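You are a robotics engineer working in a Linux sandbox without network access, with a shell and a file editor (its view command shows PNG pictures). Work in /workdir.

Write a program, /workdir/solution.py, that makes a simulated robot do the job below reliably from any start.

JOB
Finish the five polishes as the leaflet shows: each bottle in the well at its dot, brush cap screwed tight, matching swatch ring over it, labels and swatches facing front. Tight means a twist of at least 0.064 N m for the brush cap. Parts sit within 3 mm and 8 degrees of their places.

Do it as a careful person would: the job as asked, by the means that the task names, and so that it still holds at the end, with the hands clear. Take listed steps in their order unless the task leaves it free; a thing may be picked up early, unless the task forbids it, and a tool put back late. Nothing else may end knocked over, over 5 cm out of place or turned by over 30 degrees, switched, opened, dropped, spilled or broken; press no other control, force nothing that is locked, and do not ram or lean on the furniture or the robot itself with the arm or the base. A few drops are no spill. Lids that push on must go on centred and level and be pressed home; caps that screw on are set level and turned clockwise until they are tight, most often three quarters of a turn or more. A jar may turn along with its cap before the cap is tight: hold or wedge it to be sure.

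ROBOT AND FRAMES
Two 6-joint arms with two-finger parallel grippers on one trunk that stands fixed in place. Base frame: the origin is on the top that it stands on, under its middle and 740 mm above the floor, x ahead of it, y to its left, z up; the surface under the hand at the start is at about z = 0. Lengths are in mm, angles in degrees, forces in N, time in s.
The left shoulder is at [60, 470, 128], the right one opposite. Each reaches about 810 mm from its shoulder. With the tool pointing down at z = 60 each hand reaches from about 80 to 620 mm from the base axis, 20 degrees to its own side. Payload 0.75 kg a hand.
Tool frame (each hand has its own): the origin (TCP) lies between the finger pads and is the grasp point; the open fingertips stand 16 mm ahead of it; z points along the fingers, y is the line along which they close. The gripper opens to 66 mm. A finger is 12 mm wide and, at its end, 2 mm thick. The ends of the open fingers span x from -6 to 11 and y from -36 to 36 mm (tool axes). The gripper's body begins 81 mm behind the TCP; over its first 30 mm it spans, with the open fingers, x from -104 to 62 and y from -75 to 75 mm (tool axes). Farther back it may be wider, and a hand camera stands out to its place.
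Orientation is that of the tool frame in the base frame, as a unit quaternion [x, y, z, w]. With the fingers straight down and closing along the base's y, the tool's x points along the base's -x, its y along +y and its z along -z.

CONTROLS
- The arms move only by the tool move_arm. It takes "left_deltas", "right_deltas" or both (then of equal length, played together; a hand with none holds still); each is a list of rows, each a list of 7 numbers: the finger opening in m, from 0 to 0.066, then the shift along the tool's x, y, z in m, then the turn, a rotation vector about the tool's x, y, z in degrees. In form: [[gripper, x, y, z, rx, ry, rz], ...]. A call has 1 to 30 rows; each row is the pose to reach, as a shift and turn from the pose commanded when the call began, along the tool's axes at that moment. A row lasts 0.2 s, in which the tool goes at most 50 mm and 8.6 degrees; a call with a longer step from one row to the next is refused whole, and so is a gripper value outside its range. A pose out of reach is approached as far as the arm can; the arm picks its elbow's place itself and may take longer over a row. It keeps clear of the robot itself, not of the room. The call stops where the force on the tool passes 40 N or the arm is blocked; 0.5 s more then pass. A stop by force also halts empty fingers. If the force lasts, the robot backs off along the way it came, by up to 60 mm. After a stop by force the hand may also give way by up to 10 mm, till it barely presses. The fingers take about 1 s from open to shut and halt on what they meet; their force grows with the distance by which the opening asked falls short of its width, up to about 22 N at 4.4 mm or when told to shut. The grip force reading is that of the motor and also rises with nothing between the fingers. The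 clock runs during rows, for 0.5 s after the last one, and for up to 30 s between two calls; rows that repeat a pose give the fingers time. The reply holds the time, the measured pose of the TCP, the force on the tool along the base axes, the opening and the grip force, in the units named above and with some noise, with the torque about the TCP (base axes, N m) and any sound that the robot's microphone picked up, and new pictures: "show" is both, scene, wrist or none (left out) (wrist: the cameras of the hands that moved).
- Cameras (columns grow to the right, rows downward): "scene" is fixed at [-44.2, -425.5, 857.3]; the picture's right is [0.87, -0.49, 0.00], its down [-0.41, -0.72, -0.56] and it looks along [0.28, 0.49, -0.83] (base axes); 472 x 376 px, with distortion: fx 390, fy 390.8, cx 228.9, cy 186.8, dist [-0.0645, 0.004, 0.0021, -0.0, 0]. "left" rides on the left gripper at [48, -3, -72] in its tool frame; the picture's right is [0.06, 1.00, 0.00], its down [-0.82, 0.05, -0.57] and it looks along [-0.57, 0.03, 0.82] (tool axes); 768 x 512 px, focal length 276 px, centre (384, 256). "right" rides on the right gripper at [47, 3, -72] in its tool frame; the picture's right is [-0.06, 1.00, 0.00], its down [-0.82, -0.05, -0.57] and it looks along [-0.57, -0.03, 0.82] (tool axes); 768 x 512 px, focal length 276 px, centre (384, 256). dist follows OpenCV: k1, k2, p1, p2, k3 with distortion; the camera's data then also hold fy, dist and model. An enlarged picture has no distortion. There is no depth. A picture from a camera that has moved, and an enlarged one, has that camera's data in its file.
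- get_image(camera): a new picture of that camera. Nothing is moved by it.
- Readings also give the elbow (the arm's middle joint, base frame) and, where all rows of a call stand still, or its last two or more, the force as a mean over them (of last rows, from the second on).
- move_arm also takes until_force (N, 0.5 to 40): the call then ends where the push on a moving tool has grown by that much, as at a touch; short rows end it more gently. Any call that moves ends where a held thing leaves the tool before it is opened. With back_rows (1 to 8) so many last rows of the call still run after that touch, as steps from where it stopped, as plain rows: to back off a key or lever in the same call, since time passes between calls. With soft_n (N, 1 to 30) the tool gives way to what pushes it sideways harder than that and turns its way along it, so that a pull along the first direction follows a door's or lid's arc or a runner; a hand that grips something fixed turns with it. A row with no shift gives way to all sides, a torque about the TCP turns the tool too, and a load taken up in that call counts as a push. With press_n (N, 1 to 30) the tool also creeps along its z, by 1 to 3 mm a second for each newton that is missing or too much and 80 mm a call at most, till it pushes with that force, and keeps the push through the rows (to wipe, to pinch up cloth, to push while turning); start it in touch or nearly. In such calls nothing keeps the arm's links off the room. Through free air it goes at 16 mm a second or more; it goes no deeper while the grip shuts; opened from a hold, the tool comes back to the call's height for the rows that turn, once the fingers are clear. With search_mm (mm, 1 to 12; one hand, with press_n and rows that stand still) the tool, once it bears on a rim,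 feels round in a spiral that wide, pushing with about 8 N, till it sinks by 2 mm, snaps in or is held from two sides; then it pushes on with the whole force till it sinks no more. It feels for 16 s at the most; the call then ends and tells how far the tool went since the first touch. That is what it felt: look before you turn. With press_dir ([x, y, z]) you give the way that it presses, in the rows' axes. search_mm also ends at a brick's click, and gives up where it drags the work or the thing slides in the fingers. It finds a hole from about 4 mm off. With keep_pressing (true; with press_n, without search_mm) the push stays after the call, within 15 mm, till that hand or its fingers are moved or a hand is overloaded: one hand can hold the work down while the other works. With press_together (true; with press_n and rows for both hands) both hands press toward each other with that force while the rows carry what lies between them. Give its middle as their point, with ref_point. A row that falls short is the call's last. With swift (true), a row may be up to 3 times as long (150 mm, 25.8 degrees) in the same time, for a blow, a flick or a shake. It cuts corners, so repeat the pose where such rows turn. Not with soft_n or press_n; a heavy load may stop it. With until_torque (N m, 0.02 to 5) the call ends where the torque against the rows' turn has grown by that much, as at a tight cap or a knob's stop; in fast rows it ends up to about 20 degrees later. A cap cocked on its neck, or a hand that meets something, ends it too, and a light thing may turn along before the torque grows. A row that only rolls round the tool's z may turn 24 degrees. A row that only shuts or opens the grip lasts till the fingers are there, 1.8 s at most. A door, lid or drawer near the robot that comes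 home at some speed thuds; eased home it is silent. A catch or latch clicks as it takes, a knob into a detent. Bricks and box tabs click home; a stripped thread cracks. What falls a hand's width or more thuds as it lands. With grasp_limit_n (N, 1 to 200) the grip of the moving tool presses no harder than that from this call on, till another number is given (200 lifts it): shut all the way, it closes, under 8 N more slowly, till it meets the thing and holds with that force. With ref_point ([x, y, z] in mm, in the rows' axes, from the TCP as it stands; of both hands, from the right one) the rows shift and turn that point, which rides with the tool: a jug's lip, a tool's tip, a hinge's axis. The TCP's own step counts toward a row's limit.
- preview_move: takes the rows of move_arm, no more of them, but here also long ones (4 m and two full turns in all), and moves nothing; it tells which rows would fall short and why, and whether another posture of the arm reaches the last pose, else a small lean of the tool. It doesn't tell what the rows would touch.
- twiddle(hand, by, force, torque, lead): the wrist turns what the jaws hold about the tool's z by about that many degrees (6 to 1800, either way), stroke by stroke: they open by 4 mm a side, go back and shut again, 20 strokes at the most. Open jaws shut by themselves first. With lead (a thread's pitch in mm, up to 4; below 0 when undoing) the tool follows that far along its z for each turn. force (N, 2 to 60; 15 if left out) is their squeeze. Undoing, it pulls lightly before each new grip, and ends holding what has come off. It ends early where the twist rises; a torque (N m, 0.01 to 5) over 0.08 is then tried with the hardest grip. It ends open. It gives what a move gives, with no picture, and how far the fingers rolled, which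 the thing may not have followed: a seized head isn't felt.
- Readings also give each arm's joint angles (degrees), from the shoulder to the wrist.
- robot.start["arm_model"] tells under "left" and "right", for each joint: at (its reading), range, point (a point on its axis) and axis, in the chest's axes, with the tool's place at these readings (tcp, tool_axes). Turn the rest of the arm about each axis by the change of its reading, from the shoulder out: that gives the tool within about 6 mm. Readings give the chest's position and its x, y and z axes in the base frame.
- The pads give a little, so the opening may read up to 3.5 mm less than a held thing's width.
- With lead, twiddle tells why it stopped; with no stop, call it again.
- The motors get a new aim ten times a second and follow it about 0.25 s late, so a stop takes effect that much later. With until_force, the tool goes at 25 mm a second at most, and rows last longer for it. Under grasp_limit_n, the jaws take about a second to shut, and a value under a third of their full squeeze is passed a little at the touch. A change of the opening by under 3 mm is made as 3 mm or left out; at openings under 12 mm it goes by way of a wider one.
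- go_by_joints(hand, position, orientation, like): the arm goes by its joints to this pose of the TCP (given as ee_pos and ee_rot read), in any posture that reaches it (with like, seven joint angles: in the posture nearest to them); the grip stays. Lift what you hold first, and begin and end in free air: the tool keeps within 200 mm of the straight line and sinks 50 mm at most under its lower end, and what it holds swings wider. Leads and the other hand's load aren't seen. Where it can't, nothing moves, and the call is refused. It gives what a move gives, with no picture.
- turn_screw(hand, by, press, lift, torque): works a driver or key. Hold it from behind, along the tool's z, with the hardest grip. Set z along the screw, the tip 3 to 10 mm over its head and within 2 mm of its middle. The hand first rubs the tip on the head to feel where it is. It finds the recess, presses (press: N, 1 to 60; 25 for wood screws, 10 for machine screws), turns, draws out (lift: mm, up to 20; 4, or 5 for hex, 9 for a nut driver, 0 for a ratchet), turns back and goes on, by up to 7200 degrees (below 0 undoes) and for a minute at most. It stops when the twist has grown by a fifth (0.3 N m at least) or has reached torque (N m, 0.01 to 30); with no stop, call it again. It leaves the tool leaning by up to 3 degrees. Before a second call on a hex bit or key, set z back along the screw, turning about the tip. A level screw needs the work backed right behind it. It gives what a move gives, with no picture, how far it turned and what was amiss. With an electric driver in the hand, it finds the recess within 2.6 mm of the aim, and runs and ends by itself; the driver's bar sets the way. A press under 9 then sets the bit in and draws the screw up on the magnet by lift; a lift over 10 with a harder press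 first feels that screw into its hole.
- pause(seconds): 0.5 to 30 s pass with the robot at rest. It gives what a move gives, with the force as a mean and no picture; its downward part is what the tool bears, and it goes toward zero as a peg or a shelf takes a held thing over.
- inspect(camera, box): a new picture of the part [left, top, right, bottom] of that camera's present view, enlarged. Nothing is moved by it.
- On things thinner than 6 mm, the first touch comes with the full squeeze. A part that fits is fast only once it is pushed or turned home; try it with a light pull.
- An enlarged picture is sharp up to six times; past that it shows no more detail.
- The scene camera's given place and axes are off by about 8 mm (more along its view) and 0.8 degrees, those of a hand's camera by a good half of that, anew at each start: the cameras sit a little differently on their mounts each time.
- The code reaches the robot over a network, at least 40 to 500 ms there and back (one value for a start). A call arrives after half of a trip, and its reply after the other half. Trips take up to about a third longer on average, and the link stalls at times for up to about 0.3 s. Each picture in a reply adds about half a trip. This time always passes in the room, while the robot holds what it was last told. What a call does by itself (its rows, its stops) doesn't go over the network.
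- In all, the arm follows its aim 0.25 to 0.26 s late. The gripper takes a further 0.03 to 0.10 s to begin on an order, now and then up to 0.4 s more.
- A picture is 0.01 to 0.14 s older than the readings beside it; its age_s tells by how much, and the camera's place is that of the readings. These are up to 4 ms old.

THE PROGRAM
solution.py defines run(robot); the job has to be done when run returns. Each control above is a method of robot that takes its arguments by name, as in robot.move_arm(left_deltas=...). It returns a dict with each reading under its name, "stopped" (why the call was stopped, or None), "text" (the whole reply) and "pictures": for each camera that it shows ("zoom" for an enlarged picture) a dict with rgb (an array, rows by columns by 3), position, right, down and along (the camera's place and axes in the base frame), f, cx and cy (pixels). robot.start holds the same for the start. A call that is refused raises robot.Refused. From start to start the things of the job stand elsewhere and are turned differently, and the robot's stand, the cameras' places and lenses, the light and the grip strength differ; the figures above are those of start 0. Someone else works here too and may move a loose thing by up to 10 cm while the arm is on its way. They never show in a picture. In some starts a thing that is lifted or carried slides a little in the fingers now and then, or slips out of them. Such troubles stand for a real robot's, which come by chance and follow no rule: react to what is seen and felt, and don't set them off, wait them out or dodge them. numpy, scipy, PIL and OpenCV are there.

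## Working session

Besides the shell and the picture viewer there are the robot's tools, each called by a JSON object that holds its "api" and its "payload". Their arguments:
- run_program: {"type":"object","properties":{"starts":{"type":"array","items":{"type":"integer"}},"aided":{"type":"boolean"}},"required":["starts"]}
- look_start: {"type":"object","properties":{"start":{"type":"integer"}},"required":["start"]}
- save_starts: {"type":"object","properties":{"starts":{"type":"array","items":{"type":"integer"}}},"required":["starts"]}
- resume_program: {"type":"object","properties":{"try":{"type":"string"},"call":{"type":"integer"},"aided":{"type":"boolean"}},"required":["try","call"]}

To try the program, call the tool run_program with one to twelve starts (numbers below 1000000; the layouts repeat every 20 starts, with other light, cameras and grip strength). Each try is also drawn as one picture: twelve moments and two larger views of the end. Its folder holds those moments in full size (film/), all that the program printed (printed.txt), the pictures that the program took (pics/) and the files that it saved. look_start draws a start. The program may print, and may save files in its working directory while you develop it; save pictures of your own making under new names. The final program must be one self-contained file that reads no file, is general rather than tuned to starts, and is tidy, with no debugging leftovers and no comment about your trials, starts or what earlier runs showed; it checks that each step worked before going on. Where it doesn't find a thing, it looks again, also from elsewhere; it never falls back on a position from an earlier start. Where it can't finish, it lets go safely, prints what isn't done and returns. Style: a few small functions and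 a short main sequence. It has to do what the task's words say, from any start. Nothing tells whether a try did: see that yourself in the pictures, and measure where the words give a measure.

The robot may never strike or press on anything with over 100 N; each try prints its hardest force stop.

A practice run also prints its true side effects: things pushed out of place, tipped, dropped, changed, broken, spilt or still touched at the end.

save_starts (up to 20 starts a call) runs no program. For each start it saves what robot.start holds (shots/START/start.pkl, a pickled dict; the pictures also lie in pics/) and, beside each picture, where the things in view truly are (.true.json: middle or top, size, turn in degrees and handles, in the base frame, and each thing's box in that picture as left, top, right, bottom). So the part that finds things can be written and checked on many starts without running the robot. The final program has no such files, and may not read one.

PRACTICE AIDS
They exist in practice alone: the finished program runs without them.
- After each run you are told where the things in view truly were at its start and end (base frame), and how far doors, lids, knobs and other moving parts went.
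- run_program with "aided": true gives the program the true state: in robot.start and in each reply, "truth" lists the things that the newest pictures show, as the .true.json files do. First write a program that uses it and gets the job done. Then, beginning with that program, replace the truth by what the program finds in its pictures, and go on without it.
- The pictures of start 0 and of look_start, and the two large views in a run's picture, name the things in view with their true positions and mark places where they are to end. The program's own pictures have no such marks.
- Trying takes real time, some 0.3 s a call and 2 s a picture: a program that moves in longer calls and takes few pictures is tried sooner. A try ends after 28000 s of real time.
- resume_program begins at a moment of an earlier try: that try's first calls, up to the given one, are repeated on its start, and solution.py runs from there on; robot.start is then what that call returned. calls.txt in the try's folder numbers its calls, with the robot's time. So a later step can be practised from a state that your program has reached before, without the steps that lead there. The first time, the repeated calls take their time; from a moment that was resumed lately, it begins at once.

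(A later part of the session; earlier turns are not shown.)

```bash
cd /workdir && ls && wc -l src/* && cat build.sh && cat src/a_shapes.py
```

```text
__pycache__
a5.py
build.sh
exp
lags.pkl
m_arm.py
m_f0.py
m_f1.py
m_f2.py
m_rack.py
m_shape.py
m_shape2.py
m_shape3.py
mont.py
ofit.py
pics
plot.py
rackviews.pkl
runs
shots
solution.py
src
src_old
start0
t1.py
t2.py
t3.py
t4.py
t5.py
t6.py
t7.py
t8.py
t9.py
t_off.py
tab.py
truth.py
view
  229 src/a_shapes.py
  238 src/b_vision.py
  265 src/c_arm.py
  286 src/d_bench.py
  385 src/e_job.py
   43 src/z_dbg.py
 1446 total
#!/bin/bash
cd /workdir
if [ "$1" = final ]; then cat src/[a-e]_*.py | grep -v '#DBG' > solution.py; else cat src/[a-e]_*.py src/z_dbg.py > solution.py; fi
python3 -m py_compile solution.py
"""Finishes five nail polishes: bottles into the rack, brush caps screwed on, swatch rings over them.

Poses are 4 x 4 matrices in the base frame; lengths are in mm and angles in degrees.
"""
import copy
from functools import cache

import cv2
import numpy as np
from numpy.linalg import inv, norm
from scipy.optimize import least_squares
from scipy.spatial.transform import Rotation


# ---------------------------------------------------------------- geometry

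def frame(at=(0, 0, 0), turn=(0, 0, 0)):
    pose = np.eye(4)
    pose[:3, :3] = cv2.Rodrigues(np.radians(np.array(turn, float)))[0]
    pose[:3, 3] = at
    return pose


def spin(angle):
    return frame(turn=(0, 0, angle))


def raised(pose, height):
    return frame((0, 0, height)) @ pose


def put(pose, points):
    return np.asarray(points, float) @ pose[:3, :3].T + pose[:3, 3]


def turn_of(pose):
    return Rotation.from_matrix(pose[:3, :3]).as_rotvec(degrees=True)


def offset(a, b):
    """Shift and turn that lead from pose a to pose b, in a's axes."""
    step = inv(a) @ b
    return np.r_[step[:3, 3], turn_of(step)]


def yaw_of(pose):
    return np.degrees(np.arctan2(pose[1, 0] - pose[0, 1], pose[0, 0] + pose[1, 1]))


def tilt_of(pose):
    return np.degrees(np.arccos(np.clip(pose[2, 2], -1, 1)))


def level(pose):
    """The pose set upright on the spot."""
    return frame(pose[:3, 3], (0, 0, yaw_of(pose)))


def on_table(pose):
    return raised(level(pose), -pose[2, 3])


def grid(*axes):
    return np.stack(np.meshgrid(*axes, indexing="ij"), -1).reshape(-1, len(axes)).astype(float)


def span(reach, step):
    return np.arange(-(reach // step), reach // step + 1) * step


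# ---------------------------------------------------------------- shapes
# Edges are rows of point and direction, in the thing's own frame. Its front is at -y.

BOARD, HOLDER = 6, 38


def hoop(radius, z, count=24, at=(0, 0)):
    angle = np.arange(count) * 2 * np.pi / count
    x, y, zero = np.cos(angle), np.sin(angle), np.zeros(count)
    return np.c_[at[0] + radius * x, at[1] + radius * y, np.add(z, zero), -y, x, zero]


def line(a, b, count):
    a, step = np.array(a, float), np.subtract(b, a)
    return np.c_[a + np.linspace(.1, .9, count)[:, None] * step, np.tile(step / norm(step), (count, 1))]


def oblong(x, y, z, count, at=(0, 0)):
    corners = np.array([[-x, -y, z], [x, -y, z], [x, y, z], [-x, y, z]]) + [*at, 0]
    return np.vstack([line(corners[i - 1], corners[i], count[i % 2]) for i in range(4)])


def rounded_square(half, z):
    corner = hoop(5, z, 12, (half - 5, half - 5))[:4, :3]
    return np.vstack([put(spin(angle), corner) for angle in (0, 90, 180, 270)])


def outline(corners, eye, count):
    """Edges spread evenly along the silhouette of a convex body."""
    rays = corners - eye
    ahead = rays.mean(0) / norm(rays.mean(0))
    across = np.cross(ahead, (.3, .5, .8))
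    flat = rays @ np.c_[across, np.cross(ahead, across)] / (rays @ ahead)[:, None]
    hull = cv2.convexHull(flat.astype("f4") * 1000, returnPoints=False).ravel()
    hull = np.r_[hull, hull[0]]
    way = np.r_[0, np.cumsum(norm(np.diff(flat[hull], axis=0), axis=1))]
    index, share = np.divmod(np.interp((np.arange(count) + .5) * way[-1] / count, way, range(len(way))), 1)
    index = index.astype(int)
    steps = np.diff(corners[hull], axis=0)[index]
    return np.c_[corners[hull][index] + steps * share[:, None], steps / norm(steps, axis=1)[:, None]]


def near_side(edges, eye):
    return edges[((eye - edges[:, :3])[:, :2] * edges[:, :2]).sum(1) > 0]


def standing(height):
    return frame((0, 0, height))


def lying(height):
    return frame((0, 0, height), (90, 0, 0))


# A shape lists where its colour shows (painted), how it may rest (stances, the usual ones first) and how it is held:
# the spot on the pads that meets its axis, the height of the fingertips, and the tool's turns and leans.


class Bottle:
    name, width, height, neck = "bottle", 30, 36, 47
    body = np.vstack([rounded_square(*ring) for ring in ((12.55, 0), (14.8, 1.8), (14.8, 34.6), (13.5, 36))])
    solids = body, hoop(6.5, (neck, height) * 6, 12)[:, :3]
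    corners = np.vstack(solids)
    painted = hoop(11, height, 12)[:, :3]
    middle, yaws = (0, 0, 26), np.arange(0, 90, 10)
    stances, usual = (standing(BOARD), lying(18), standing(21), lying(36)), 1
    pad, tips, turns, leans, lying_leans = (3, 0, 6), 18, np.arange(0, 360, 90), (0, 10, 20), (-42, 45, 52)
    label = grid((-8, -4, 0, 4, 8), [-15.2], (17, 20, 23, 26, 29, 31))

    @staticmethod
    def edges(eye):
        return np.vstack([outline(Bottle.body, eye, 60), hoop(6.08, Bottle.neck), hoop(4.37, Bottle.neck),
                          near_side(hoop(6.08, Bottle.height), eye)])


class Cap:
    name, width, height, brush = "cap", 18, 34, 28
    body = np.vstack([hoop(*ring, 32)[:, :3] for ring in ((9, 0), (9, 31.6), (7.2, height))])
    solids = body, hoop(2.5, (-brush, 0) * 4, 8)[:, :3]
    corners = np.vstack(solids)
    painted = grid((-3, 3), (-3, 3), (12, 22, 32))
    middle, yaws = (0, 0, 22), [0]
    stances, usual = (standing(HOLDER), lying(BOARD + 8), lying(30), lying(HOLDER + 9)), 2
    pad, tips, turns, leans, lying_leans = (3, 0, 6), 9, np.arange(0, 360, 15), (15, 25, 35, 45, 55), (55, 65, 75)

    @staticmethod
    def edges(eye):
        top = [hoop(7.2, Cap.height, 32)] if eye[2] > Cap.height + 10 else []
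        return np.vstack([outline(Cap.body, eye, 56), *top])


class LyingCap(Cap):
    """The stem tells which way it points."""
    stem = np.vstack([hoop(1.4, -15, 12), hoop(1.4, -3, 12)])[:, :3]

    @staticmethod
    def edges(eye):
        return np.vstack([Cap.edges(eye), outline(LyingCap.stem, eye, 20)])


class Ring:
    name, width, height = "ring", 27, 9
    swatch = np.vstack([hoop(size, 0)[:, [0, 2, 1]] * (7.8, 1, 12.5) + (0, y, 11.8)
                        for y, size in ((-12.8, 1), (-15.9, 1), (-17.2, .42))])
    solids = np.vstack([hoop(13.5, 0), hoop(13.5, height)])[:, :3], swatch
    corners = np.vstack(solids)
    painted = grid((-3, 0, 3), [-14.8], (13, 17, 20))
    middle, yaws = (0, -15, 14), np.arange(0, 360, 10)
    stances, usual = (standing(BOARD), standing(21)), 1
    pad, tips, turns, leans, lying_leans = (4, 0, 12), 1.5, (75, 90, 105, 255, 270, 285), (0, 10, 20), ()

    @staticmethod
    def edges(eye):
        return np.vstack([hoop(13.5, Ring.height, 36), hoop(9.75, Ring.height, 36),
                          near_side(hoop(13.5, 0), eye), outline(Ring.swatch, eye, 28)])


class Rack:
    half, floor = np.array([150, 38.4, 21]), 9.3
    colours = ("red", "yellow", "teal", "purple", "pink")
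    dots, wells = grid(span(116, 58), [-24.6], [21]), grid(span(116, 58), [6.4], [floor])
    top = np.vstack([hoop(8.7, 21, 24, dot[:2]) for dot in dots] + [oblong(*half, (8, 30))]
                    + [oblong(15.85, 15.85, 21, (6, 6), well[:2]) for well in wells])

    @staticmethod
    def edges(eye):
        return Rack.top


class Fingers:
    """The gripper, in the tool frame."""
    tip, open = 16, 66

    @staticmethod
    def corners(gap):
        """One finger's outline: up its inner edge, across its tip and down its ridge."""
        return np.array([[-10.4, 2.3, -14], [-.83, 0, 16], [9.08, 0, 15.9], [9.08, 1.38, 15.9],
                         [13.16, 9.84, -4.1]]) + (0, gap / 2, 0)

    @staticmethod
    def edges(eye):
        pairs = [Fingers.corners(Fingers.open) * (1, side, 1) for side in (1, -1)]
        return np.vstack([line(c[i], c[i + 1], 14) for c in pairs for i in (0, 1, 3)])

    @staticmethod
    @cache
    def bulk(gap):
        """Points on the outside of the fingers, the body and the cameras."""
        back = np.array([0, 6, 13, 20, 30, 45, 60])
        fingers = [np.c_[-.8 - .32 * back + x * (9.9 + .52 * back), side * (gap / 2 + y * (1.4 + .42 * back)), 16 - back]
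                   for x in (0, .5, 1) for y in (0, 1) for side in (1, -1)]
        return np.vstack(fingers + [grid((40, 62), (-10, 10), (-62, -85)), grid((-28, 28), span(75, 25), (-81, -111)),
                                    grid((-60, -85, -110), span(32, 32), (-109, -153)), hoop(40, -190, 8)[:, :3]])

    @staticmethod
    def shadow(gap):
        """Points round all that one finger hides from the hand's camera."""
        root = np.array([[-34, 8, -88], [-34, 90, -88], [17, 20, -24], [12, 90, -34]]) + (0, gap / 2, 0)
        return np.vstack([Fingers.corners(gap), root])
```

```bash
cd /workdir && cat src/b_vision.py
```

```text
# ---------------------------------------------------------------- vision

# Hue, its tolerance, and least saturation.
PAINTS = {"red": (358, 11, .55), "yellow": (49, 10, .5), "teal": (178, 20, .35), "purple": (274, 20, .35),
          "pink": (330, 16, .25), "gold": (33, 15, .42)}
STANDING, LOOSE = (3, 3, 3, .5, .5, 4), (3, 3, 3, 3, 3, 4)


class View:
    """A picture with the pose of its camera. It keeps track of which of its pixels have a clear sight."""

    def __init__(self, picture, camera, zoom=1):
        self.rgb, self.zoom = picture["rgb"], zoom
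        self.image = cv2.GaussianBlur(self.rgb.astype("f4"), (0, 0), .7)
        self.camera, self.focal = camera, picture["f"]
        self.centre = np.array([picture["cx"], picture["cy"]], float)
        self.hsv = cv2.cvtColor(self.image / 255, cv2.COLOR_RGB2HSV)
        self.clear = np.zeros(self.image.shape[:2], "f4")
        self.clear[3:-3, 3:-3] = 1
        coarse = cv2.GaussianBlur(self.rgb.astype("f4"), (0, 0), .7 * zoom)
        dx, dy = (cv2.Sobel(coarse, -1, *order) * zoom / 8 for order in ((1, 0), (0, 1)))
        slopes = np.dstack([(dx * dx - dy * dy).sum(2), 2 * (dx * dy).sum(2)])
        self.grain = cv2.GaussianBlur(slopes / ((dx * dx + dy * dy).sum(2)[..., None] + 20), (0, 0), zoom)

    def pixels(self, points):
        seen = (points - self.camera[:3, 3]) @ self.camera[:3, :3]
        return seen[..., :2] / np.maximum(seen[..., 2:], 1) * self.focal + self.centre

    def at_height(self, pixel, z):
        ray = self.camera[:3, :3] @ np.r_[(pixel - self.centre) / self.focal, 1]
        return self.camera[:3, 3] + ray * (z - self.camera[2, 3]) / min(ray[2], -1e-3)

    def scale(self, point):
        """Pixels per mm at that point."""
        return self.focal / max((point - self.camera[:3, 3]) @ self.camera[:3, 2], 1)

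    def eye(self, pose):
        return put(inv(pose), self.camera[:3, 3])

    def without(self, solids):
        """The view less what these convex bodies cover."""
        view = copy.copy(self)
        view.clear = self.clear.copy()
        for corners in solids:
            hull = cv2.convexHull(np.clip(self.pixels(corners), -9000, 9000).astype("i4"))
            cv2.fillConvexPoly(view.clear, hull, 0)
            cv2.polylines(view.clear, [hull], True, 0, int(2 + 3 * self.zoom))
        return view

    def height_over(self, base, point):
        """How high a point lies that is right above the base point. Errors in the depth of either drop out."""
        eye = self.camera[:3, 3]
        ray = point - eye
        return eye[2] + ray[2] * ((base - eye)[:2] @ ray[:2]) / (ray[:2] @ ray[:2]) - base[2]

    def paint(self, colour):
        hue, saturation, value = cv2.split(self.hsv)
        if colour == "white":
            return ((saturation < .3) & (value > .35)).astype("f4")
        aim, tolerance, least = PAINTS[colour]
        return ((abs((hue - aim + 180) % 360 - 180) < tolerance) & (saturation > least) & (value > .08)).astype("f4")

    def trace(self, pose, edges):
        """Where the edges fall in the picture, and their normals there."""
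        spots = self.pixels(put(pose, edges[:, :3]))
        along = self.pixels(put(pose, edges[:, :3] + .1 * edges[:, 3:])) - spots
        return spots, along[:, ::-1] * (1, -1) / (norm(along, axis=1)[:, None] + 1e-9)


def sample(image, spots):
    spots = np.clip(spots, -9, 9999).astype("f4")
    found = cv2.remap(image, spots.reshape(-1, *spots.shape[-2:]), None, cv2.INTER_LINEAR)
    return found.reshape(spots.shape[:-1] + image.shape[2:])


def visible_edges(view, shape, pose, floor):
    edges = shape.edges(view.eye(pose))
    return edges[put(pose, edges[:, :3])[:, 2] > floor]


def match(view, shape, poses, shifts, paint=None, floor=-np.inf):
    """Of all these poses, each shifted in all these ways, the one whose edges and colour suit the picture best."""
    best, best_pose = -1, poses[0]
    for pose in poses:
        edges = visible_edges(view, shape, pose, floor)
        x, y = view.trace(pose, edges)[1].T
        spots = view.pixels(put(pose, edges[:, :3]) + shifts[:, None])
        clear = sample(view.clear, spots)
        scores = ((sample(view.grain, spots) * np.c_[x * x - y * y, 2 * x * y]).sum(2) * clear).sum(1)
        scores /= np.maximum(clear.sum(1), min(.6 * len(edges), 45))
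        if paint is not None:
            scores += .3 * sample(paint, view.pixels(put(pose, shape.painted) + shifts[:, None])).mean(1)
        if scores.max() > best:
            best, best_pose = scores.max(), frame(shifts[scores.argmax()]) @ pose
    return best_pose


def nearest_edges(view, spots, normals, reach):
    """How far along each normal the picture has an edge, and whether it has one."""
    steps = span(reach + 1, .5)
    colours = sample(view.image, spots[:, None] + steps[:, None] * normals[:, None])
    slope = norm(colours[:, 2:] - colours[:, :-2], axis=2)
    before, here, after = slope[:, :-2], slope[:, 1:-1], slope[:, 2:]
    peaks = np.where((here >= before) & (here > after) & (here > 4), np.sqrt(here), 0)
    pick = np.arange(len(spots)), (peaks * np.exp(-(steps[2:-2] / reach) ** 2)).argmax(1)
    fine = (after - before)[pick] / np.maximum(2 * (2 * here - before - after)[pick], 1e-6)
    return steps[2:-2][pick[1]] + .5 * np.clip(fine, -.5, .5), peaks[pick] > 0


def refine(view, shape, pose, slack, floor=-np.inf, start=4, least=.6):
    """Fits the pose to edges up to start pixels away, within the slack (shift and turn in the thing's own axes).

    Gives the pose and the share of its edges that the picture bears out; less if under the least share is in sight.
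    """
    first, stiffness = pose, 1 / np.square(slack)
    for reach in np.geomspace(start * view.zoom, 1.25 + .25 * view.zoom, int(start + view.zoom)):
        edges = visible_edges(view, shape, pose, floor)
        spots, normals = view.trace(pose, edges)
        clear = sample(view.clear, spots) > .5
        misses, found = nearest_edges(view, spots, normals, reach)
        into_camera = inv(view.camera) @ pose
        seen = put(into_camera, edges[:, :3])
        pull = np.c_[normals, -(normals * (spots - view.centre)).sum(1) / view.focal] * view.focal
        pull = pull / np.maximum(seen[:, 2:], 1) @ into_camera[:3, :3]
        slopes = np.c_[pull, np.radians(np.cross(edges[:, :3], pull))]
        step, gone = np.zeros(6), offset(first, pose)
        for _ in range(4):
            weighted = slopes.T * (clear * found / (1 + (2 * (misses - slopes @ step) / reach) ** 2) ** 2)
            step = np.linalg.solve(weighted @ slopes + np.diag(stiffness), weighted @ misses - stiffness * gone)
        pose = pose @ frame(step[:3], step[3:])
    borne_out = clear & found & (abs(misses - slopes @ step) < .55 + .25 * view.zoom)
    return pose, borne_out.sum() / max(clear.sum(), least * len(edges), 1)


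def patches(view, paint, z, apart):
    """The middles of the patches of a paint, as points at height z; the broadest come first."""
    depth = cv2.distanceTransform((paint * view.clear).astype("u1"), cv2.DIST_L2, 3)
    depth = cv2.GaussianBlur(depth, (0, 0), 1)
    points = []
    for _ in range(25):
        _, deepest, _, pixel = cv2.minMaxLoc(depth)
        point = view.at_height(pixel, z)
        if deepest < 1:
            break
        cv2.circle(depth, pixel, int(max(apart * view.scale(point), 1.5 * deepest + 3)), 0, -1)
        if deepest > view.scale(point) and norm((point - view.camera[:3, 3])[:2]) < 1.6 * (view.camera[2, 3] - z):
            points.append(point)
    return points


def painted_share(view, shape, pose, paint):
    spots = view.pixels(put(pose, shape.painted))
    clear = sample(view.clear, spots)
    return (sample(paint, spots) * clear).sum() / max(clear.sum(), len(spots) / 4)


def face_swatch(view, pose, paint):
    """The ring's pose turned so that its swatch covers most of the paint."""
    def covered(angle):
        hull = cv2.convexHull(view.pixels(put(pose @ spin(angle), Ring.swatch)).astype("f4"))[:, 0]
        inside = hull.mean(0) + np.array([.5, .7, .85])[:, None, None] * (hull - hull.mean(0))
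        return ((sample(paint, inside) - .4) * sample(view.clear, inside)).mean()

    angles = span(40, 2)
    scores = np.array([covered(angle) for angle in angles])
    return pose @ spin(angles[scores >= scores.max() - .03].mean())


def track(view, shape, colour, poses, reach, slack=STANDING, floor=-np.inf, least=.6):
    """The part's pose within reach of one of these, and how well it fits (0 to 1)."""
    if tilt_of(poses[0]) > 45:
        shape, slack = LyingCap if shape is Cap else shape, LOOSE
    paint = view.paint(colour)
    step = max(2.5 * view.zoom / view.scale(poses[0][:3, 3]), reach / 14)
    pose = match(view, shape, poses, grid(span(reach, step), span(reach, step), [0]), paint, floor)
    pose, fit = refine(view, shape, pose, slack, floor, least=least)
    if shape is Ring:
        pose, fit = refine(view, shape, face_swatch(view, pose, paint), (*slack[:5], 1.5), floor, 2, least)
    DBG.fit(view, shape, pose, fit, floor)  #DBG
    return pose, fit * min(1, painted_share(view, shape, pose, paint) / .6)


def spot(view, shape, colour, stance):
    """All parts of that shape and colour that the view shows in this stance, as (pose, fit), the best first."""
    middle = put(stance, shape.middle)
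    yaw_sets = [shape.yaws] if tilt_of(stance) < 1 else np.arange(0, 360, 10).reshape(2, -1)
    found = []
    for point in patches(view, view.paint(colour), middle[2], .8 * shape.width)[:10]:
        for yaws in yaw_sets:
            poses = [frame(point, (0, 0, yaw)) @ frame(-middle) @ stance for yaw in yaws]
            found.append(track(view, shape, colour, poses, 8 if shape is Ring else 18))
    return sorted(found, key=lambda hit: -hit[1])


def spot_rack(view):
    """The rack's pose from its row of dots, and how well it fits. The view's camera may be well off."""
    blobs = [patches(view, view.paint(colour), Rack.half[2], 10)[:6] for colour in Rack.colours]
    rows = []
    for i, j in [(i, j) for i in range(5) for j in range(i + 1, 5)]:
        for a, b in [(a, b) for a in blobs[i] for b in blobs[j] if 46 < norm(b - a) / (j - i) < 70]:
            expected = [a + (b - a) * (k - i) / (j - i) for k in range(5)]
            row = {k: p for k in range(5) for p in blobs[k] if norm(p - expected[k]) < 7}
            if len(row) >= 3 and not any(str(row) == str(other) for other in rows):
                rows.append(row)
    fits = [fit_dots(view, row) for row in sorted(rows, key=len, reverse=True)[:4]]
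    return max(fits, key=lambda hit: hit[1], default=(None, 0))


def fit_dots(view, row):
    dots, points = Rack.dots[list(row)], np.array(list(row.values()))
    x, y, _ = points[-1] - points[0]
    turned = spin(np.degrees(np.arctan2(y, x)))
    guess = frame((points - put(turned, dots)).mean(0)) @ turned
    slack = np.array([30, 30, 12, 3, 3, 10])
    step = least_squares(lambda s: np.r_[(view.pixels(put(guess @ frame(s[:3], s[3:]), dots))
                                          - view.pixels(points)).ravel(), s / slack], np.zeros(6)).x
    return refine(view, Rack, guess @ frame(step[:3], step[3:]), slack, start=6)


def spot_fingers(views, mount):
    """The open fingers' pose in the frame that the mount is given in. They are what stays dark in all views."""
    brightest = np.max([view.rgb for view in views], axis=0)
    lens = {"f": views[0].focal, "cx": views[0].centre[0], "cy": views[0].centre[1]}
    dark = np.where(brightest.max(2, keepdims=True) < .55 * np.median(brightest[:200].max(2)), 0, [200] * 3)
    shifts = grid(span(14, 1), span(12, 1), span(18, 1.5))
    pose = match(View({"rgb": dark, **lens}, mount), Fingers, [np.eye(4)], shifts)
    return refine(View({"rgb": brightest, **lens}, mount), Fingers, pose, (5, 5, 5, .3, .3, .3))[0]


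def label_share(view, pose):
    """How white the bottle's front is where the label belongs; 0 if the view doesn't show that face."""
    eye = view.eye(pose) - Bottle.label.mean(0)
    spots = view.pixels(put(pose, Bottle.label))
    if -eye[1] < .2 * norm(eye) or sample(view.clear, spots).mean() < .8:
        return 0
    return sample(view.paint("white"), spots).mean()
```

```bash
cd /workdir && cat src/c_arm.py
```

```text
# ---------------------------------------------------------------- arms

DOWN = frame(turn=(0, 180, 0))
WIDE_OPEN = Fingers.bulk(Fingers.open)


class Trouble(Exception):
    """A step has not gone as it should."""


def camera_of(picture):
    pose = frame(picture["position"])
    pose[:3, :3] = Rotation.from_matrix(np.c_[picture["right"], picture["down"], picture["along"]]).as_matrix()
    return pose


class Chain:
    """An arm's links. Joints: swing, upper arm from the vertical, elbow, forearm roll, wrist bend, tool roll."""
    low, high = np.array([-150, -60, 15, -150, 14, -168]), np.array([150, 79, 162, 150, 121, 168])

    def __init__(self, start, side):
        model = start["arm_model"][side]
        shoulder, elbow, wrist = np.array(model["point"])[[1, 3, 5]]
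        self.shoulder = shoulder + start["chest position"]
        self.upper, self.fore, self.hand = norm(np.diff([shoulder, elbow, wrist, model["tcp"]], axis=0), axis=1)

    def pose(self, q):
        return (frame(self.shoulder, (0, 0, q[0])) @ frame(turn=(0, q[1], 0)) @ frame((0, 0, self.upper), (0, q[2], 0))
                @ frame((0, 0, self.fore), (0, 0, q[3])) @ frame(turn=(0, q[4], 0))
                @ frame((0, 0, self.hand), (0, 0, q[5])))

    def joints(self, pose):
        x, y, z = put(pose, (0, 0, -self.hand)) - self.shoulder
        cosine = (x * x + y * y + z * z - self.upper ** 2 - self.fore ** 2) / (2 * self.upper * self.fore)
        bend = np.arccos(np.clip(cosine, -1, 1))
        lean = np.arctan2(np.hypot(x, y), z) - np.arctan2(self.fore * np.sin(bend), self.upper + self.fore * np.cos(bend))
        arm = np.degrees([np.arctan2(y, x), lean, bend])
        m = (spin(arm[0]) @ frame(turn=(0, arm[1] + arm[2], 0)))[:3, :3].T @ pose[:3, :3]
        return np.r_[arm, np.degrees([np.arctan2(m[1, 2], m[0, 2]), np.arccos(np.clip(m[2, 2], -1, 1)),
                                      np.arctan2(m[2, 1], -m[2, 0])])]

    def play(self, q):
        """How far each joint sags below its aim, and the dead band that friction adds either way."""
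        x, y, _ = self.pose(q)[:3, 3] - self.shoulder
        out = np.hypot(x, y) / 500
        return np.array([0, -.95 * out, -.75 * out, 0, 0, 0]), np.array([.11, .8 * out, .42, .19, .26, .1])


class Arm:
    """One arm with its camera. Its poses are true ones: the errors found by calibrate are taken out."""

    def __init__(self, robot, side, headroom):
        self.robot, self.side, self.sign, self.headroom = robot, side, 1 if side == "left" else -1, headroom
        self.chain = Chain(robot.start, side)
        self.errors, self.stand = np.zeros(6), np.eye(4)
        self.opening, self.held, self.hold = Fingers.open, None, None
        self.read(robot.start)
        aim = self.chain.pose(self.q + self.chain.play(self.q)[0])
        self.aim = self.chain.joints(frame(aim[:3, 3], 5 * np.round(turn_of(aim @ DOWN) / 5)) @ DOWN)
        self.trim = np.zeros((2, 6))
        picture = robot.start["pictures"][side]
        self.given_mount = self.mount = inv(self.chain.pose(self.q)) @ camera_of(picture)
        self.lens = View(picture, np.eye(4))

    def read(self, reply):
        pose = frame(reply[self.side + "_ee_pos"])
        pose[:3, :3] = Rotation.from_quat(reply[self.side + "_ee_rot"]).as_matrix()
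        self.q, self.gap, self.reply = self.chain.joints(pose), reply[self.side + "_finger_gap"], reply

    @property
    def pose(self):
        return self.posed(self.q)

    @property
    def carried(self):
        """The pose of the part in the fingers."""
        return self.pose @ inv(self.hold)

    @property
    def load(self):
        return put(inv(self.hold), self.held.shape.corners) if self.held else np.zeros((0, 3))

    def posed(self, q):
        return self.stand @ self.chain.pose(q + self.errors)

    def joints(self, pose):
        return self.chain.joints(inv(self.stand) @ pose) - self.errors

    def leeway(self, pose):
        """Degrees left to the nearest joint limit; below 0 the pose is out of reach."""
        q = self.joints(pose)
        return min((q - Chain.low).min(), (Chain.high - q).min())

    def within_reach(self, pose):
        """The pose, its tool leaning toward the shoulder by as much as the arm needs to get there."""
        x, y, _ = pose[:3, 3] - self.chain.shoulder
        for lean in range(60):
            leaning = frame(pose[:3, 3], lean * np.array([y, -x, 0]) / np.hypot(x, y)) @ frame(-pose[:3, 3]) @ pose
            if self.joints(leaning)[2] >= Chain.low[2]:
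                return leaning
        return pose

    def aloft(self, pose, load):
        """The pose raised till hand and load pass over everything on the table."""
        return raised(pose, max(0, self.headroom() - put(pose, np.vstack([WIDE_OPEN, load]))[:, 2].min()))

    def upright(self, pose, load):
        """The pose over the same spot with the tool pointing down and its roll at the middle of its range."""
        x, y, _ = pose[:3, 3] - self.chain.shoulder
        return self.within_reach(self.aloft(frame(pose[:3, 3], (0, 0, np.degrees(np.arctan2(y, x)))) @ DOWN, load))

    def route(self, a, b, step=30):
        """Poses along the straight way from a to b, turning whichever way the wrist allows; None if neither does."""
        turn = b @ inv(a)
        yaw, shift = yaw_of(turn), b[:3, 3] - a[:3, 3]
        lean = turn_of(spin(-yaw) @ turn)
        for yaw in (yaw, yaw - np.copysign(360, yaw)):
            count = int(max(norm(shift) / step, np.hypot(yaw, norm(lean)) / 6.5)) + 1
            poses = [frame(a[:3, 3] + t * shift, (0, 0, t * yaw)) @ frame(turn=t * lean) @ frame(-a[:3, 3]) @ a
                     for t in np.arange(count + 1) / count]
            jumps = abs(np.diff([self.joints(pose) for pose in poses], axis=0)).max()
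            if jumps < 30 and min(map(self.leeway, poses[1:])) > min(self.leeway(a), 0) - 6:
                return poses[1:]
        return None

    def journey(self, a, b, load):
        """Poses that lead up from a, across and down to b; None if there is no such way."""
        start, end = (self.within_reach(self.aloft(pose, load)) for pose in (a, b))
        for via in ([], [start], [end], [start, end]):
            stops = [a, start, *(self.upright(pose, load) for pose in via), end, b]
            legs = [self.route(p, q) for p, q in zip(stops, stops[1:]) if abs(offset(p, q)).max() > .01]
            if None not in legs:
                return sum(legs, [])
        return None

    def travel(self, goal):
        poses = self.journey(self.pose, goal, self.load)
        if poses is None:
            raise Trouble(f"the {self.side} arm finds no way to {goal[:3, 3].round()}")
        self.follow(poses)

    def shift(self, goal, step=30, touching=False):
        """Straight to the goal."""
        self.follow(self.route(self.pose, goal, step) or [], touching)

    def follow(self, poses, touching=False):
        """Takes the tool through the poses, aiming past each by the joints' sag and friction.

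        What the joints still lack at the end of a free move trims the next moves in that direction.
        """
        for first in range(0, len(poses), 26):
            before, q, lag, aims, rising = self.q, self.q, self.aim - self.q, [], np.zeros(6, int)
            for pose in poses[first:first + 26]:
                goal = self.joints(pose)
                sag, band = self.chain.play(goal)
                rising = np.where(abs(goal - q) > .02, goal > q, rising)
                needed = sag + band * (2 * rising - 1) + self.trim[rising, range(6)]
                q, lag = goal, lag + np.clip(abs(goal - q) / .12, 0, 1) * (needed - lag)
                aims.append(q + lag)
            aim = self.aim  #DBG
            self.send(aims)
            DBG.move(self, before, aim, aims, q, touching)  #DBG
            if self.reply["stopped"]:
                self.aim = self.q
                raise Trouble(self.reply["stopped"])
            if not touching:
                self.trim[rising, range(6)] += .45 * np.clip(q - self.q, -.5, .5) * (abs(q - before) > .1)
                self.trim = np.clip(self.trim, -.8, .8)

    def send(self, aims):
        start, steps = self.chain.pose(self.aim), [np.zeros(6)]
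        for self.aim in aims:
            step = offset(start, self.chain.pose(self.aim))
            if norm(step[3:] - steps[-1][3:]) > 8.4 or norm(step[:3] - steps[-1][:3]) > 49:
                steps.append((step + steps[-1]) / 2)
            steps.append(step)
        self.play_rows(steps[1:])

    def play_rows(self, steps, **options):
        rows = [[self.opening / 1000, *(float(x) / 1000 for x in step[:3]), *map(float, step[3:])] for step in steps]
        self.read(self.robot.move_arm(**{self.side + "_deltas": rows}, **options))

    def settle(self, goal, within, point=(0, 0, 0)):
        """Moves to the goal, a few times if need be, till that point of the tool is this close to its place."""
        for attempt in range(5):
            miss = put(goal, point) - put(self.pose, point)
            if norm(miss[:2]) < within and abs(miss[2]) < 2.5 * within and norm(offset(goal, self.pose)[3:]) < 1:
                break
            self.shift(goal, 8)
        DBG.note('settle', attempt, put(goal, point) - put(self.pose, point))  #DBG

    def steer(self, point, target):
        """The turns of the shoulder and of the wrist that take this point of the tool to the target."""
        def miss(turns):
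            return np.r_[put(self.posed(self.q + (0, turns[0], 0, *turns[1:], 0)), point) - target, .2 * turns[1:]]

        turns = least_squares(miss, np.zeros(3)).x
        return np.array([0, turns[0], 0, 0, 0, 0]), np.array([0, 0, 0, *turns[1:], 0])

    def dip(self, point, target, beyond):
        """Lowers that point of the tool through the target.

        The wrist lines it up and the shoulder alone lets it down, since the big joints move in jerks.
        """
        for attempt in range(4):
            shoulder, wrist = self.steer(point, target)
            if norm((put(self.posed(self.q + shoulder), point) - target)[:2]) < .35:
                break
            self.follow([self.posed(self.q + wrist)])
        shoulder = self.steer(point, target)[0]  #DBG
        DBG.note('lined up', attempt, (put(self.posed(self.q + shoulder), point) - target)[:2], 'over', (put(self.pose, point) - target)[2])  #DBG
        shoulder = self.steer(point, target - (0, 0, beyond))[0]
        self.follow([self.posed(self.q + shoulder * share) for share in (.4, .7, 1)], touching=True)

    def roll(self, angle, step, **options):
        """Turns the last joint alone. Gives the twist against a clockwise turn, in N m."""
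        count = int(abs(angle) / step) + 1
        self.play_rows([(0, 0, 0, 0, 0, angle * (k + 1) / count) for k in range(count)], **options)
        self.aim = self.q if self.reply["stopped"] else self.aim + (0, 0, 0, 0, 0, angle)
        return self.reply[self.side + "_torque"][2]

    def grip(self, opening, force=200):
        self.opening = opening
        self.play_rows(np.zeros((2, 6)), grasp_limit_n=force)
        if self.reply["stopped"]:
            self.aim = self.q

    def look(self, at=None, zoom=1):
        """A view from the hand's camera, enlarged round the point if one is given."""
        if at is None:
            picture = self.robot.get_image(camera=self.side)["pictures"][self.side]
        else:
            size = np.array(self.lens.rgb.shape[1::-1])
            half = size / zoom / 2
            middle = np.clip(self.lens.pixels(put(inv(self.pose @ self.mount), at)), half, size - half)
            box = [int(edge) for edge in (*(middle - half), *(middle + half))]
            picture = self.robot.inspect(camera=self.side, box=box)["pictures"]["zoom"]
        self.q = self.chain.joints(camera_of(picture) @ inv(self.given_mount))
        view = View(picture, self.pose @ self.mount, zoom)
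        view = view.without(put(self.pose, Fingers.shadow(self.gap) * (1, side, 1)) for side in (1, -1))
        DBG.view(self, view, picture)  #DBG
        return view

    def calibrate(self, sightings):
        """Finds the camera's true mount and the joints' errors from (joints, view, rack's pose) sightings.

        Gives the rack's pose.
        """
        self.mount = inv(spot_fingers([view for _, view, _ in sightings], self.given_mount)) @ self.given_mount
        seen = [(q, inv(view.camera) @ rack) for q, view, rack in sightings if rack is not None]
        rack = on_table(self.chain.pose(seen[0][0]) @ self.mount @ seen[0][1])
        slack = np.r_[1, 1, 1, 3, 3, 3, 40, 40, 3, .5, .5, 10, .4, .4, .8, .2, .2, .2]

        def misfit(x):
            mount, place = self.mount @ frame(x[12:15], x[15:]), rack @ frame(x[6:9], x[9:12])
            misses = [offset(self.chain.pose(q + x[:6]) @ mount, place @ inv(in_view)) for q, in_view in seen]
            return np.r_[(np.array(misses) / (.5, .5, .5, .15, .15, .15)).ravel(), x / slack]

        x = least_squares(misfit, np.zeros(18), loss="soft_l1", f_scale=2).x
        DBG.note('misfit', np.sqrt((misfit(x)[:-18].reshape(-1, 6) ** 2).mean(1)))  #DBG
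        self.errors, place = x[:6], rack @ frame(x[6:9], x[9:12])
        self.stand, self.mount = on_table(place) @ inv(place), self.mount @ frame(x[12:15], x[15:])
        return on_table(place)
```

```bash
cd /workdir && cat src/d_bench.py
```

```text
# ---------------------------------------------------------------- the bench and what stands on it

SURE = .6


class Part:
    """A bottle, cap or ring. Its pose is None while it is still to be found."""

    def __init__(self, shape, colour, near):
        self.shape, self.colour, self.pose, self.near = shape, colour, None, near
        self.stances, self.front_known = shape.stances[:shape.usual], shape is not Bottle

    def __str__(self):
        return f"{self.colour} {self.shape.name}"

    @property
    def middle(self):
        return put(self.pose, (0, 0, self.shape.height / 2))

    @property
    def lies(self):
        return tilt_of(self.pose) > 45

    @property
    def opening(self):
        return self.shape.width + (8 if self.lies else 12)

    def lose(self, near):
        self.pose, self.near = None, near[:2]
        self.stances, self.front_known = self.shape.stances, self.shape is not Bottle

    def holds(self):
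        shape = self.shape
        if not self.lies:
            return [grasp(shape, turn, lean, shape.pad) for lean in shape.leans for turn in shape.turns]
        turns = np.arange(0, 360, 7.5) if shape is Cap else shape.turns
        holds = [grasp(shape, turn, lean, (3, 0, 10)) for lean in shape.lying_leans for turn in turns]
        return [hold for hold in holds if tilt_of(self.pose @ hold @ DOWN) < 52]

    def tool(self, hold):
        """Where the tool goes to take the part. Beside a lying part the lower finger just touches the ground;
        if the hand is rolled to keep off a wall, the upper finger passes close by the part."""
        tool = self.pose @ hold
        if not self.lies:
            return tool
        tool = frame(tool[:3, 1] * (1, 1, 0) * -10 * tool[2, 1]) @ tool
        sunk = self.middle[2] - self.shape.width / 2 - put(tool, Fingers.bulk(self.opening))[:, 2].min()
        return tool @ frame((0, 0, max(sunk, 0) / tool[2, 2]))


class Polish:
    def __init__(self, index, colour):
        self.index, self.colour, self.fault = index, colour, None
        self.bottle, self.cap, self.ring = Part(Bottle, colour, (280, 310)), None, Part(Ring, colour, (280, -280))


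def box(pose, corners):
    low, high = np.min(corners, axis=0), np.max(corners, axis=0)
    return inv(pose @ frame((low + high) / 2)), (high - low) / 2


def grasp(shape, turn, lean, pad):
    """The tool's pose in the frame of the part that it holds. It leans toward the side of its camera."""
    tool = spin(turn) @ DOWN @ frame(turn=(0, -lean, 0)) @ frame(np.negative(pad))
    return raised(tool, shape.tips - put(tool, Fingers.corners(0)[1:3])[:, 2].min())


def strain(arm, tool, opening, boxes, load):
    """What speaks against the hand's going there: tight joints, little room and a lean. Infinite if it can't."""
    leeway = arm.leeway(tool)
    leeway = leeway if leeway < 0 else min(leeway, arm.leeway(arm.aloft(tool, load)))
    if leeway < 0:
        return np.inf
    bulk = Fingers.bulk(opening)
    points = put(tool, bulk)
    room = (abs(points @ boxes[0][:, :3, :3].transpose(0, 2, 1) + boxes[0][:, None, :3, 3]) - boxes[1]).max(2).min()
    room = min(room, points[bulk[:, 2] < -40, 2].min() - BOARD)
    return np.inf if room < -3 else max(0, 14 - leeway) + 3 * max(0, 7 - room) + .2 * tilt_of(tool @ DOWN)


def easiest_end(arm, shape, start, hold, goals, boxes):
    """Of the goals, given as (pose, cost), the one that is easiest to take a held part to, as (cost, pose)."""
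    load = put(inv(hold), shape.corners)
    ends = [(cost + strain(arm, goal @ hold, shape.width + 8, boxes, load)
             + abs(arm.joints(goal @ hold)[5] - arm.joints(start)[5]) / 90, goal) for goal, cost in goals]
    for cost, goal in sorted(ends, key=lambda end: end[0])[:3]:
        if cost < np.inf and arm.journey(start, goal @ hold, load) is not None:
            return cost, goal
    return np.inf, None


class Bench:
    """What is known of the table, and the ways to look at it."""

    def __init__(self, robot):
        self.rack = self.holder = None
        self.left, self.right = self.arms = Arm(robot, "left", self.headroom), Arm(robot, "right", self.headroom)
        self.polishes = [Polish(index, colour) for index, colour in enumerate(Rack.colours)]
        self.bottles = [polish.bottle for polish in self.polishes]
        self.rings = [polish.ring for polish in self.polishes]
        self.caps = [Part(Cap, "gold", (280, -280)) for _ in self.polishes]
        self.parts = self.bottles + self.caps + self.rings

    def well(self, polish, height=0):
        return self.rack @ frame(Rack.wells[polish.index] + (0, 0, height))

    def resting(self):
        return [part for part in self.parts if part.pose is not None and part not in (self.left.held, self.right.held)]

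    def headroom(self):
        tops = [part.pose[2, 3] + part.shape.height for part in self.resting() if part.shape is Cap]
        return max([60, *tops]) + 13

    def obstacles(self, apart_from=None):
        """Boxes round the camera pole, the arms' stands, the leaflet behind the rack and everything seen."""
        boxes = [box(np.eye(4), [(-45, -45, 0), (45, 45, 900)])] + ([self.holder] if self.holder else [])
        boxes += [box(frame(arm.chain.shoulder), [(-60, -60, -130), (60, 60, 60)]) for arm in self.arms]
        if self.rack is not None:
            foot = max(385, put(self.rack, Rack.wells)[:, 0].max() + 70)
            boxes += [box(frame((foot, self.rack[1, 3], 0), (0, 20, 0)), [(0, -260, 0), (150, 260, 285)]),
                      box(self.rack, [Rack.half * (-1, -1, 0), Rack.half])]
        boxes += [box(part.pose, solid) for part in self.resting() if part is not apart_from for solid in part.shape.solids]
        return np.array([into for into, _ in boxes]), np.array([[half] for _, half in boxes])

    def plan(self, part, goals):
        """The easiest grasp that takes the part to one of the goals, as (cost, arm, hold)."""
        boxes, best = self.obstacles(part), (np.inf, None, None)
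        picks = [(strain(arm, part.tool(hold), part.opening, boxes, put(inv(hold), part.shape.corners)), arm, hold)
                 for arm in self.arms for hold in part.holds()]
        for cost, arm, hold in sorted(picks, key=lambda pick: pick[0]):
            if cost + .2 * tilt_of(hold @ DOWN) + 1 < best[0]:
                cost += easiest_end(arm, part.shape, part.tool(hold), hold, goals, boxes)[0]
                best = (cost, arm, hold) if cost < best[0] else best
        return best

    def stopovers(self, part, goals):
        """Free places on the table from which the part can be taken on to the goals, as (pose, cost)."""
        intos, halves = self.obstacles(part)
        there, places = copy.copy(part), []
        for x, y, yaw in grid((130, 185), (0, -70, 70, -150, 150), (0, 90, 180, 270)):
            there.pose = frame((x, y, 0), (0, 0, yaw))
            if (abs(intos @ (x, y, 10, 1))[:, :3] - halves[:, 0]).max(1).min() > 38:
                places.append((there.pose, min(self.plan(there, goals)[0], 200) + abs(y) / 15))
        return places

    def park(self, arm):
        rest = frame((250, 400 * arm.sign, 210)) @ DOWN
        if norm((arm.pose - rest)[:3, 3]) > 30:
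            arm.travel(rest)

    def go(self, arm, tool):
        """Takes the arm there, once the other one is out of its way."""
        other = self.right if arm is self.left else self.left
        if other.pose[1, 3] * other.sign < 290 or norm((other.pose - tool)[:2, 3]) < 280:
            self.park(other)
        arm.travel(arm.within_reach(tool))

    def look_at(self, arm, point, height, yaws=(0, 45, -45, 90, -90), lean=0):
        """A view of the point from above, with the first of these yaws that the hand has room for; or None."""
        arm.opening = arm.opening if arm.held else Fingers.open
        for yaw in yaws:
            tool = frame(point, (0, 0, yaw)) @ DOWN @ frame(turn=(0, -lean, 0)) @ frame((0, 0, -height))
            tool = arm.within_reach(arm.aloft(tool, arm.load))
            if strain(arm, tool, Fingers.open, self.obstacles(), arm.load) < 25:
                self.go(arm, tool)
                return arm.look()
        return None

    def unhidden(self, view, part=None):
        """The view less the known parts, or less those that are nearer than this part."""
        def distance(other):
            return norm(put(other.pose, (0, 0, other.shape.height)) - view.camera[:3, 3])

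        others = [other for other in self.parts if other.pose is not None and other is not part
                  and (part is None or distance(other) < distance(part))]
        return view.without(put(other.pose, solid) for other in others for solid in other.shape.solids
                            if view.scale(other.middle) < view.focal / 30)

    def see(self, view, part, reach=5, poses=()):
        """Updates the part's pose from the view. Tells whether it is still about where it was."""
        in_rack = (abs(put(inv(self.rack), part.pose[:3, 3])) < Rack.half + 40).all() and not part.lies
        pose, fit = track(self.unhidden(view, part), part.shape, part.colour, [part.pose, *poses], reach,
                          LOOSE if in_rack else STANDING, Rack.half[2] + 1 if in_rack else -np.inf, .3)
        DBG.note('see', part, fit, offset(part.pose, pose))  #DBG
        part.pose = pose if fit > .45 else part.pose
        return fit > .45

    def see_label(self, view, bottle):
        """Turns the bottle's pose so that its front is the face that shows the label, if one does."""
        for turn in () if bottle.lies else (0, 90, 180, 270):
            if label_share(self.unhidden(view, bottle), bottle.pose @ spin(turn)) > .55:
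                bottle.pose, bottle.front_known = bottle.pose @ spin(turn), True
                return

    def see_rack(self, view):
        """Updates the rack's pose from the view. Tells whether it is still about where it was."""
        view = self.unhidden(view)
        pose = match(view, Rack, [self.rack @ spin(a) for a in span(2, 1)], grid(span(7, .7), span(7, .7), [0]))
        pose, fit = refine(view, Rack, pose, (3, 3, 2, .5, .5, 2), least=.2)
        DBG.fit(view, Rack, pose, fit, -9)  #DBG
        DBG.note('see rack', fit, offset(self.rack, pose))  #DBG
        self.rack = pose if fit > .5 else self.rack
        return fit > .5

    def search_rack(self, arm):
        """Looks over the middle of the table. Gives (joints, view, rack's pose)."""
        for y, x in grid((60, 150, 0), (280, 350, 210)):
            view = self.look_at(arm, (x, y * arm.sign, 0), 260)
            rack, fit = spot_rack(self.unhidden(view)) if view else (None, 0)
            if fit > SURE:
                return arm.q, view, rack
        raise Trouble("the rack is nowhere to be seen")

    def find_rack_again(self, arm):
        """Searches for the rack, and moves with it the parts that it holds."""
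        rack = on_table(self.search_rack(arm)[2])
        for part in self.resting():
            if (abs(put(inv(self.rack), part.pose[:3, 3]))[:2] < Rack.half[:2]).all():
                part.pose = rack @ inv(on_table(self.rack)) @ part.pose
        self.rack = rack

    def calibrate(self, arm):
        """Looks at the rack from several sides, which tells where hand and camera truly are."""
        sightings = [self.search_rack(arm)]
        rack = sightings[0][2]
        near_end = min(put(rack, [(-45, 0, 0), (45, 0, 0)]), key=lambda point: -point[1] * arm.sign) * (1, 1, 0)
        for height, yaw, lean in ((150, 0, 0), (125, -55, 0), (140, 50, 0), (130, 0, 20), (180, -25, 10), (180, 25, 0)):
            view = self.look_at(arm, near_end + (12, 0, 0), height, [yaw * arm.sign], lean)
            if view:
                pose, fit = spot_rack(view)
                sightings.append((arm.q, view, pose if fit > .75 else None))
            if sum(pose is not None for _, _, pose in sightings) == 5:
                break
        rack = arm.calibrate(sightings)
        if self.rack is None or norm(offset(self.rack, rack) / (25, 25, 25, 4, 4, 4)) > 1:
            self.rack = rack
        arm.stand = self.rack @ inv(rack) @ arm.stand
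        DBG.note('calibrated', arm.side, len(sightings), arm.errors, (arm.mount - arm.given_mount)[:3, 3], offset(np.eye(4), arm.stand), rack[:2, 3], yaw_of(rack))  #DBG

    def search(self, parts):
        """Looks over the table till these parts are found, beginning where they are most likely to be."""
        missing = [part for part in parts if part.pose is None]
        if not missing:
            return
        near = np.add(missing[0].near, (-20, 0))
        others = sorted(grid((160, 260, 360), span(420, 140)), key=lambda point: norm(point - near))
        for x, y in [near, *others]:
            view = self.look_at(self.left if y > 0 else self.right, (x, y, 0), 200)
            if view:
                self.note_parts(view, parts)
            if all(part.pose is not None for part in parts):
                break
        DBG.parts(parts)  #DBG

    def note_parts(self, view, parts):
        """Enters those of the missing parts that the view shows."""
        for turn, part in [(turn, part) for turn in range(4) for part in parts]:
            if part.pose is None and turn < len(part.stances):
                for pose, fit in spot(self.unhidden(view), part.shape, part.colour, part.stances[turn])[:1]:
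                    DBG.note('spot', part, turn, fit, pose[:3, 3])  #DBG
                    part.pose = pose if fit > SURE else None
        for part in parts:
            if part.pose is not None and not part.front_known and self.see(view, part, 4):
                self.see_label(view, part)

    def note_holder(self):
        """The block that the caps stand in runs along their row, and may go on for one more hole at either end."""
        row = sorted((cap.pose[:3, 3] * (1, 1, 0) for cap in self.caps if cap.pose is not None and not cap.lies),
                     key=lambda point: point[1])
        if len(row) > 1:
            x, y, _ = row[-1] - row[0]
            along = frame(row[0], (0, 0, np.degrees(np.arctan2(y, x))))
            self.holder = box(along, [(-66, -14.5, 0), (np.hypot(x, y) + 66, 14.5, HOLDER)])

    def read_label(self, bottle):
        """Looks at the bottle's faces in turn till one shows the label."""
        arm = self.left if bottle.pose[1, 3] > 0 else self.right
        for yaw in sorted(yaw_of(bottle.pose) % 90 + np.arange(-180, 180, 90), key=lambda yaw: -abs(yaw)):
            if bottle.front_known or bottle.lies:
                return
            point = put(frame(bottle.pose[:3, 3], (0, 0, yaw)), (-25, 0, 0))
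            view = self.look_at(arm, point, 115, (yaw, yaw + 30, yaw - 30))
            if view:
                self.note_parts(view, [other for other in self.bottles if other.pose is not None])
```

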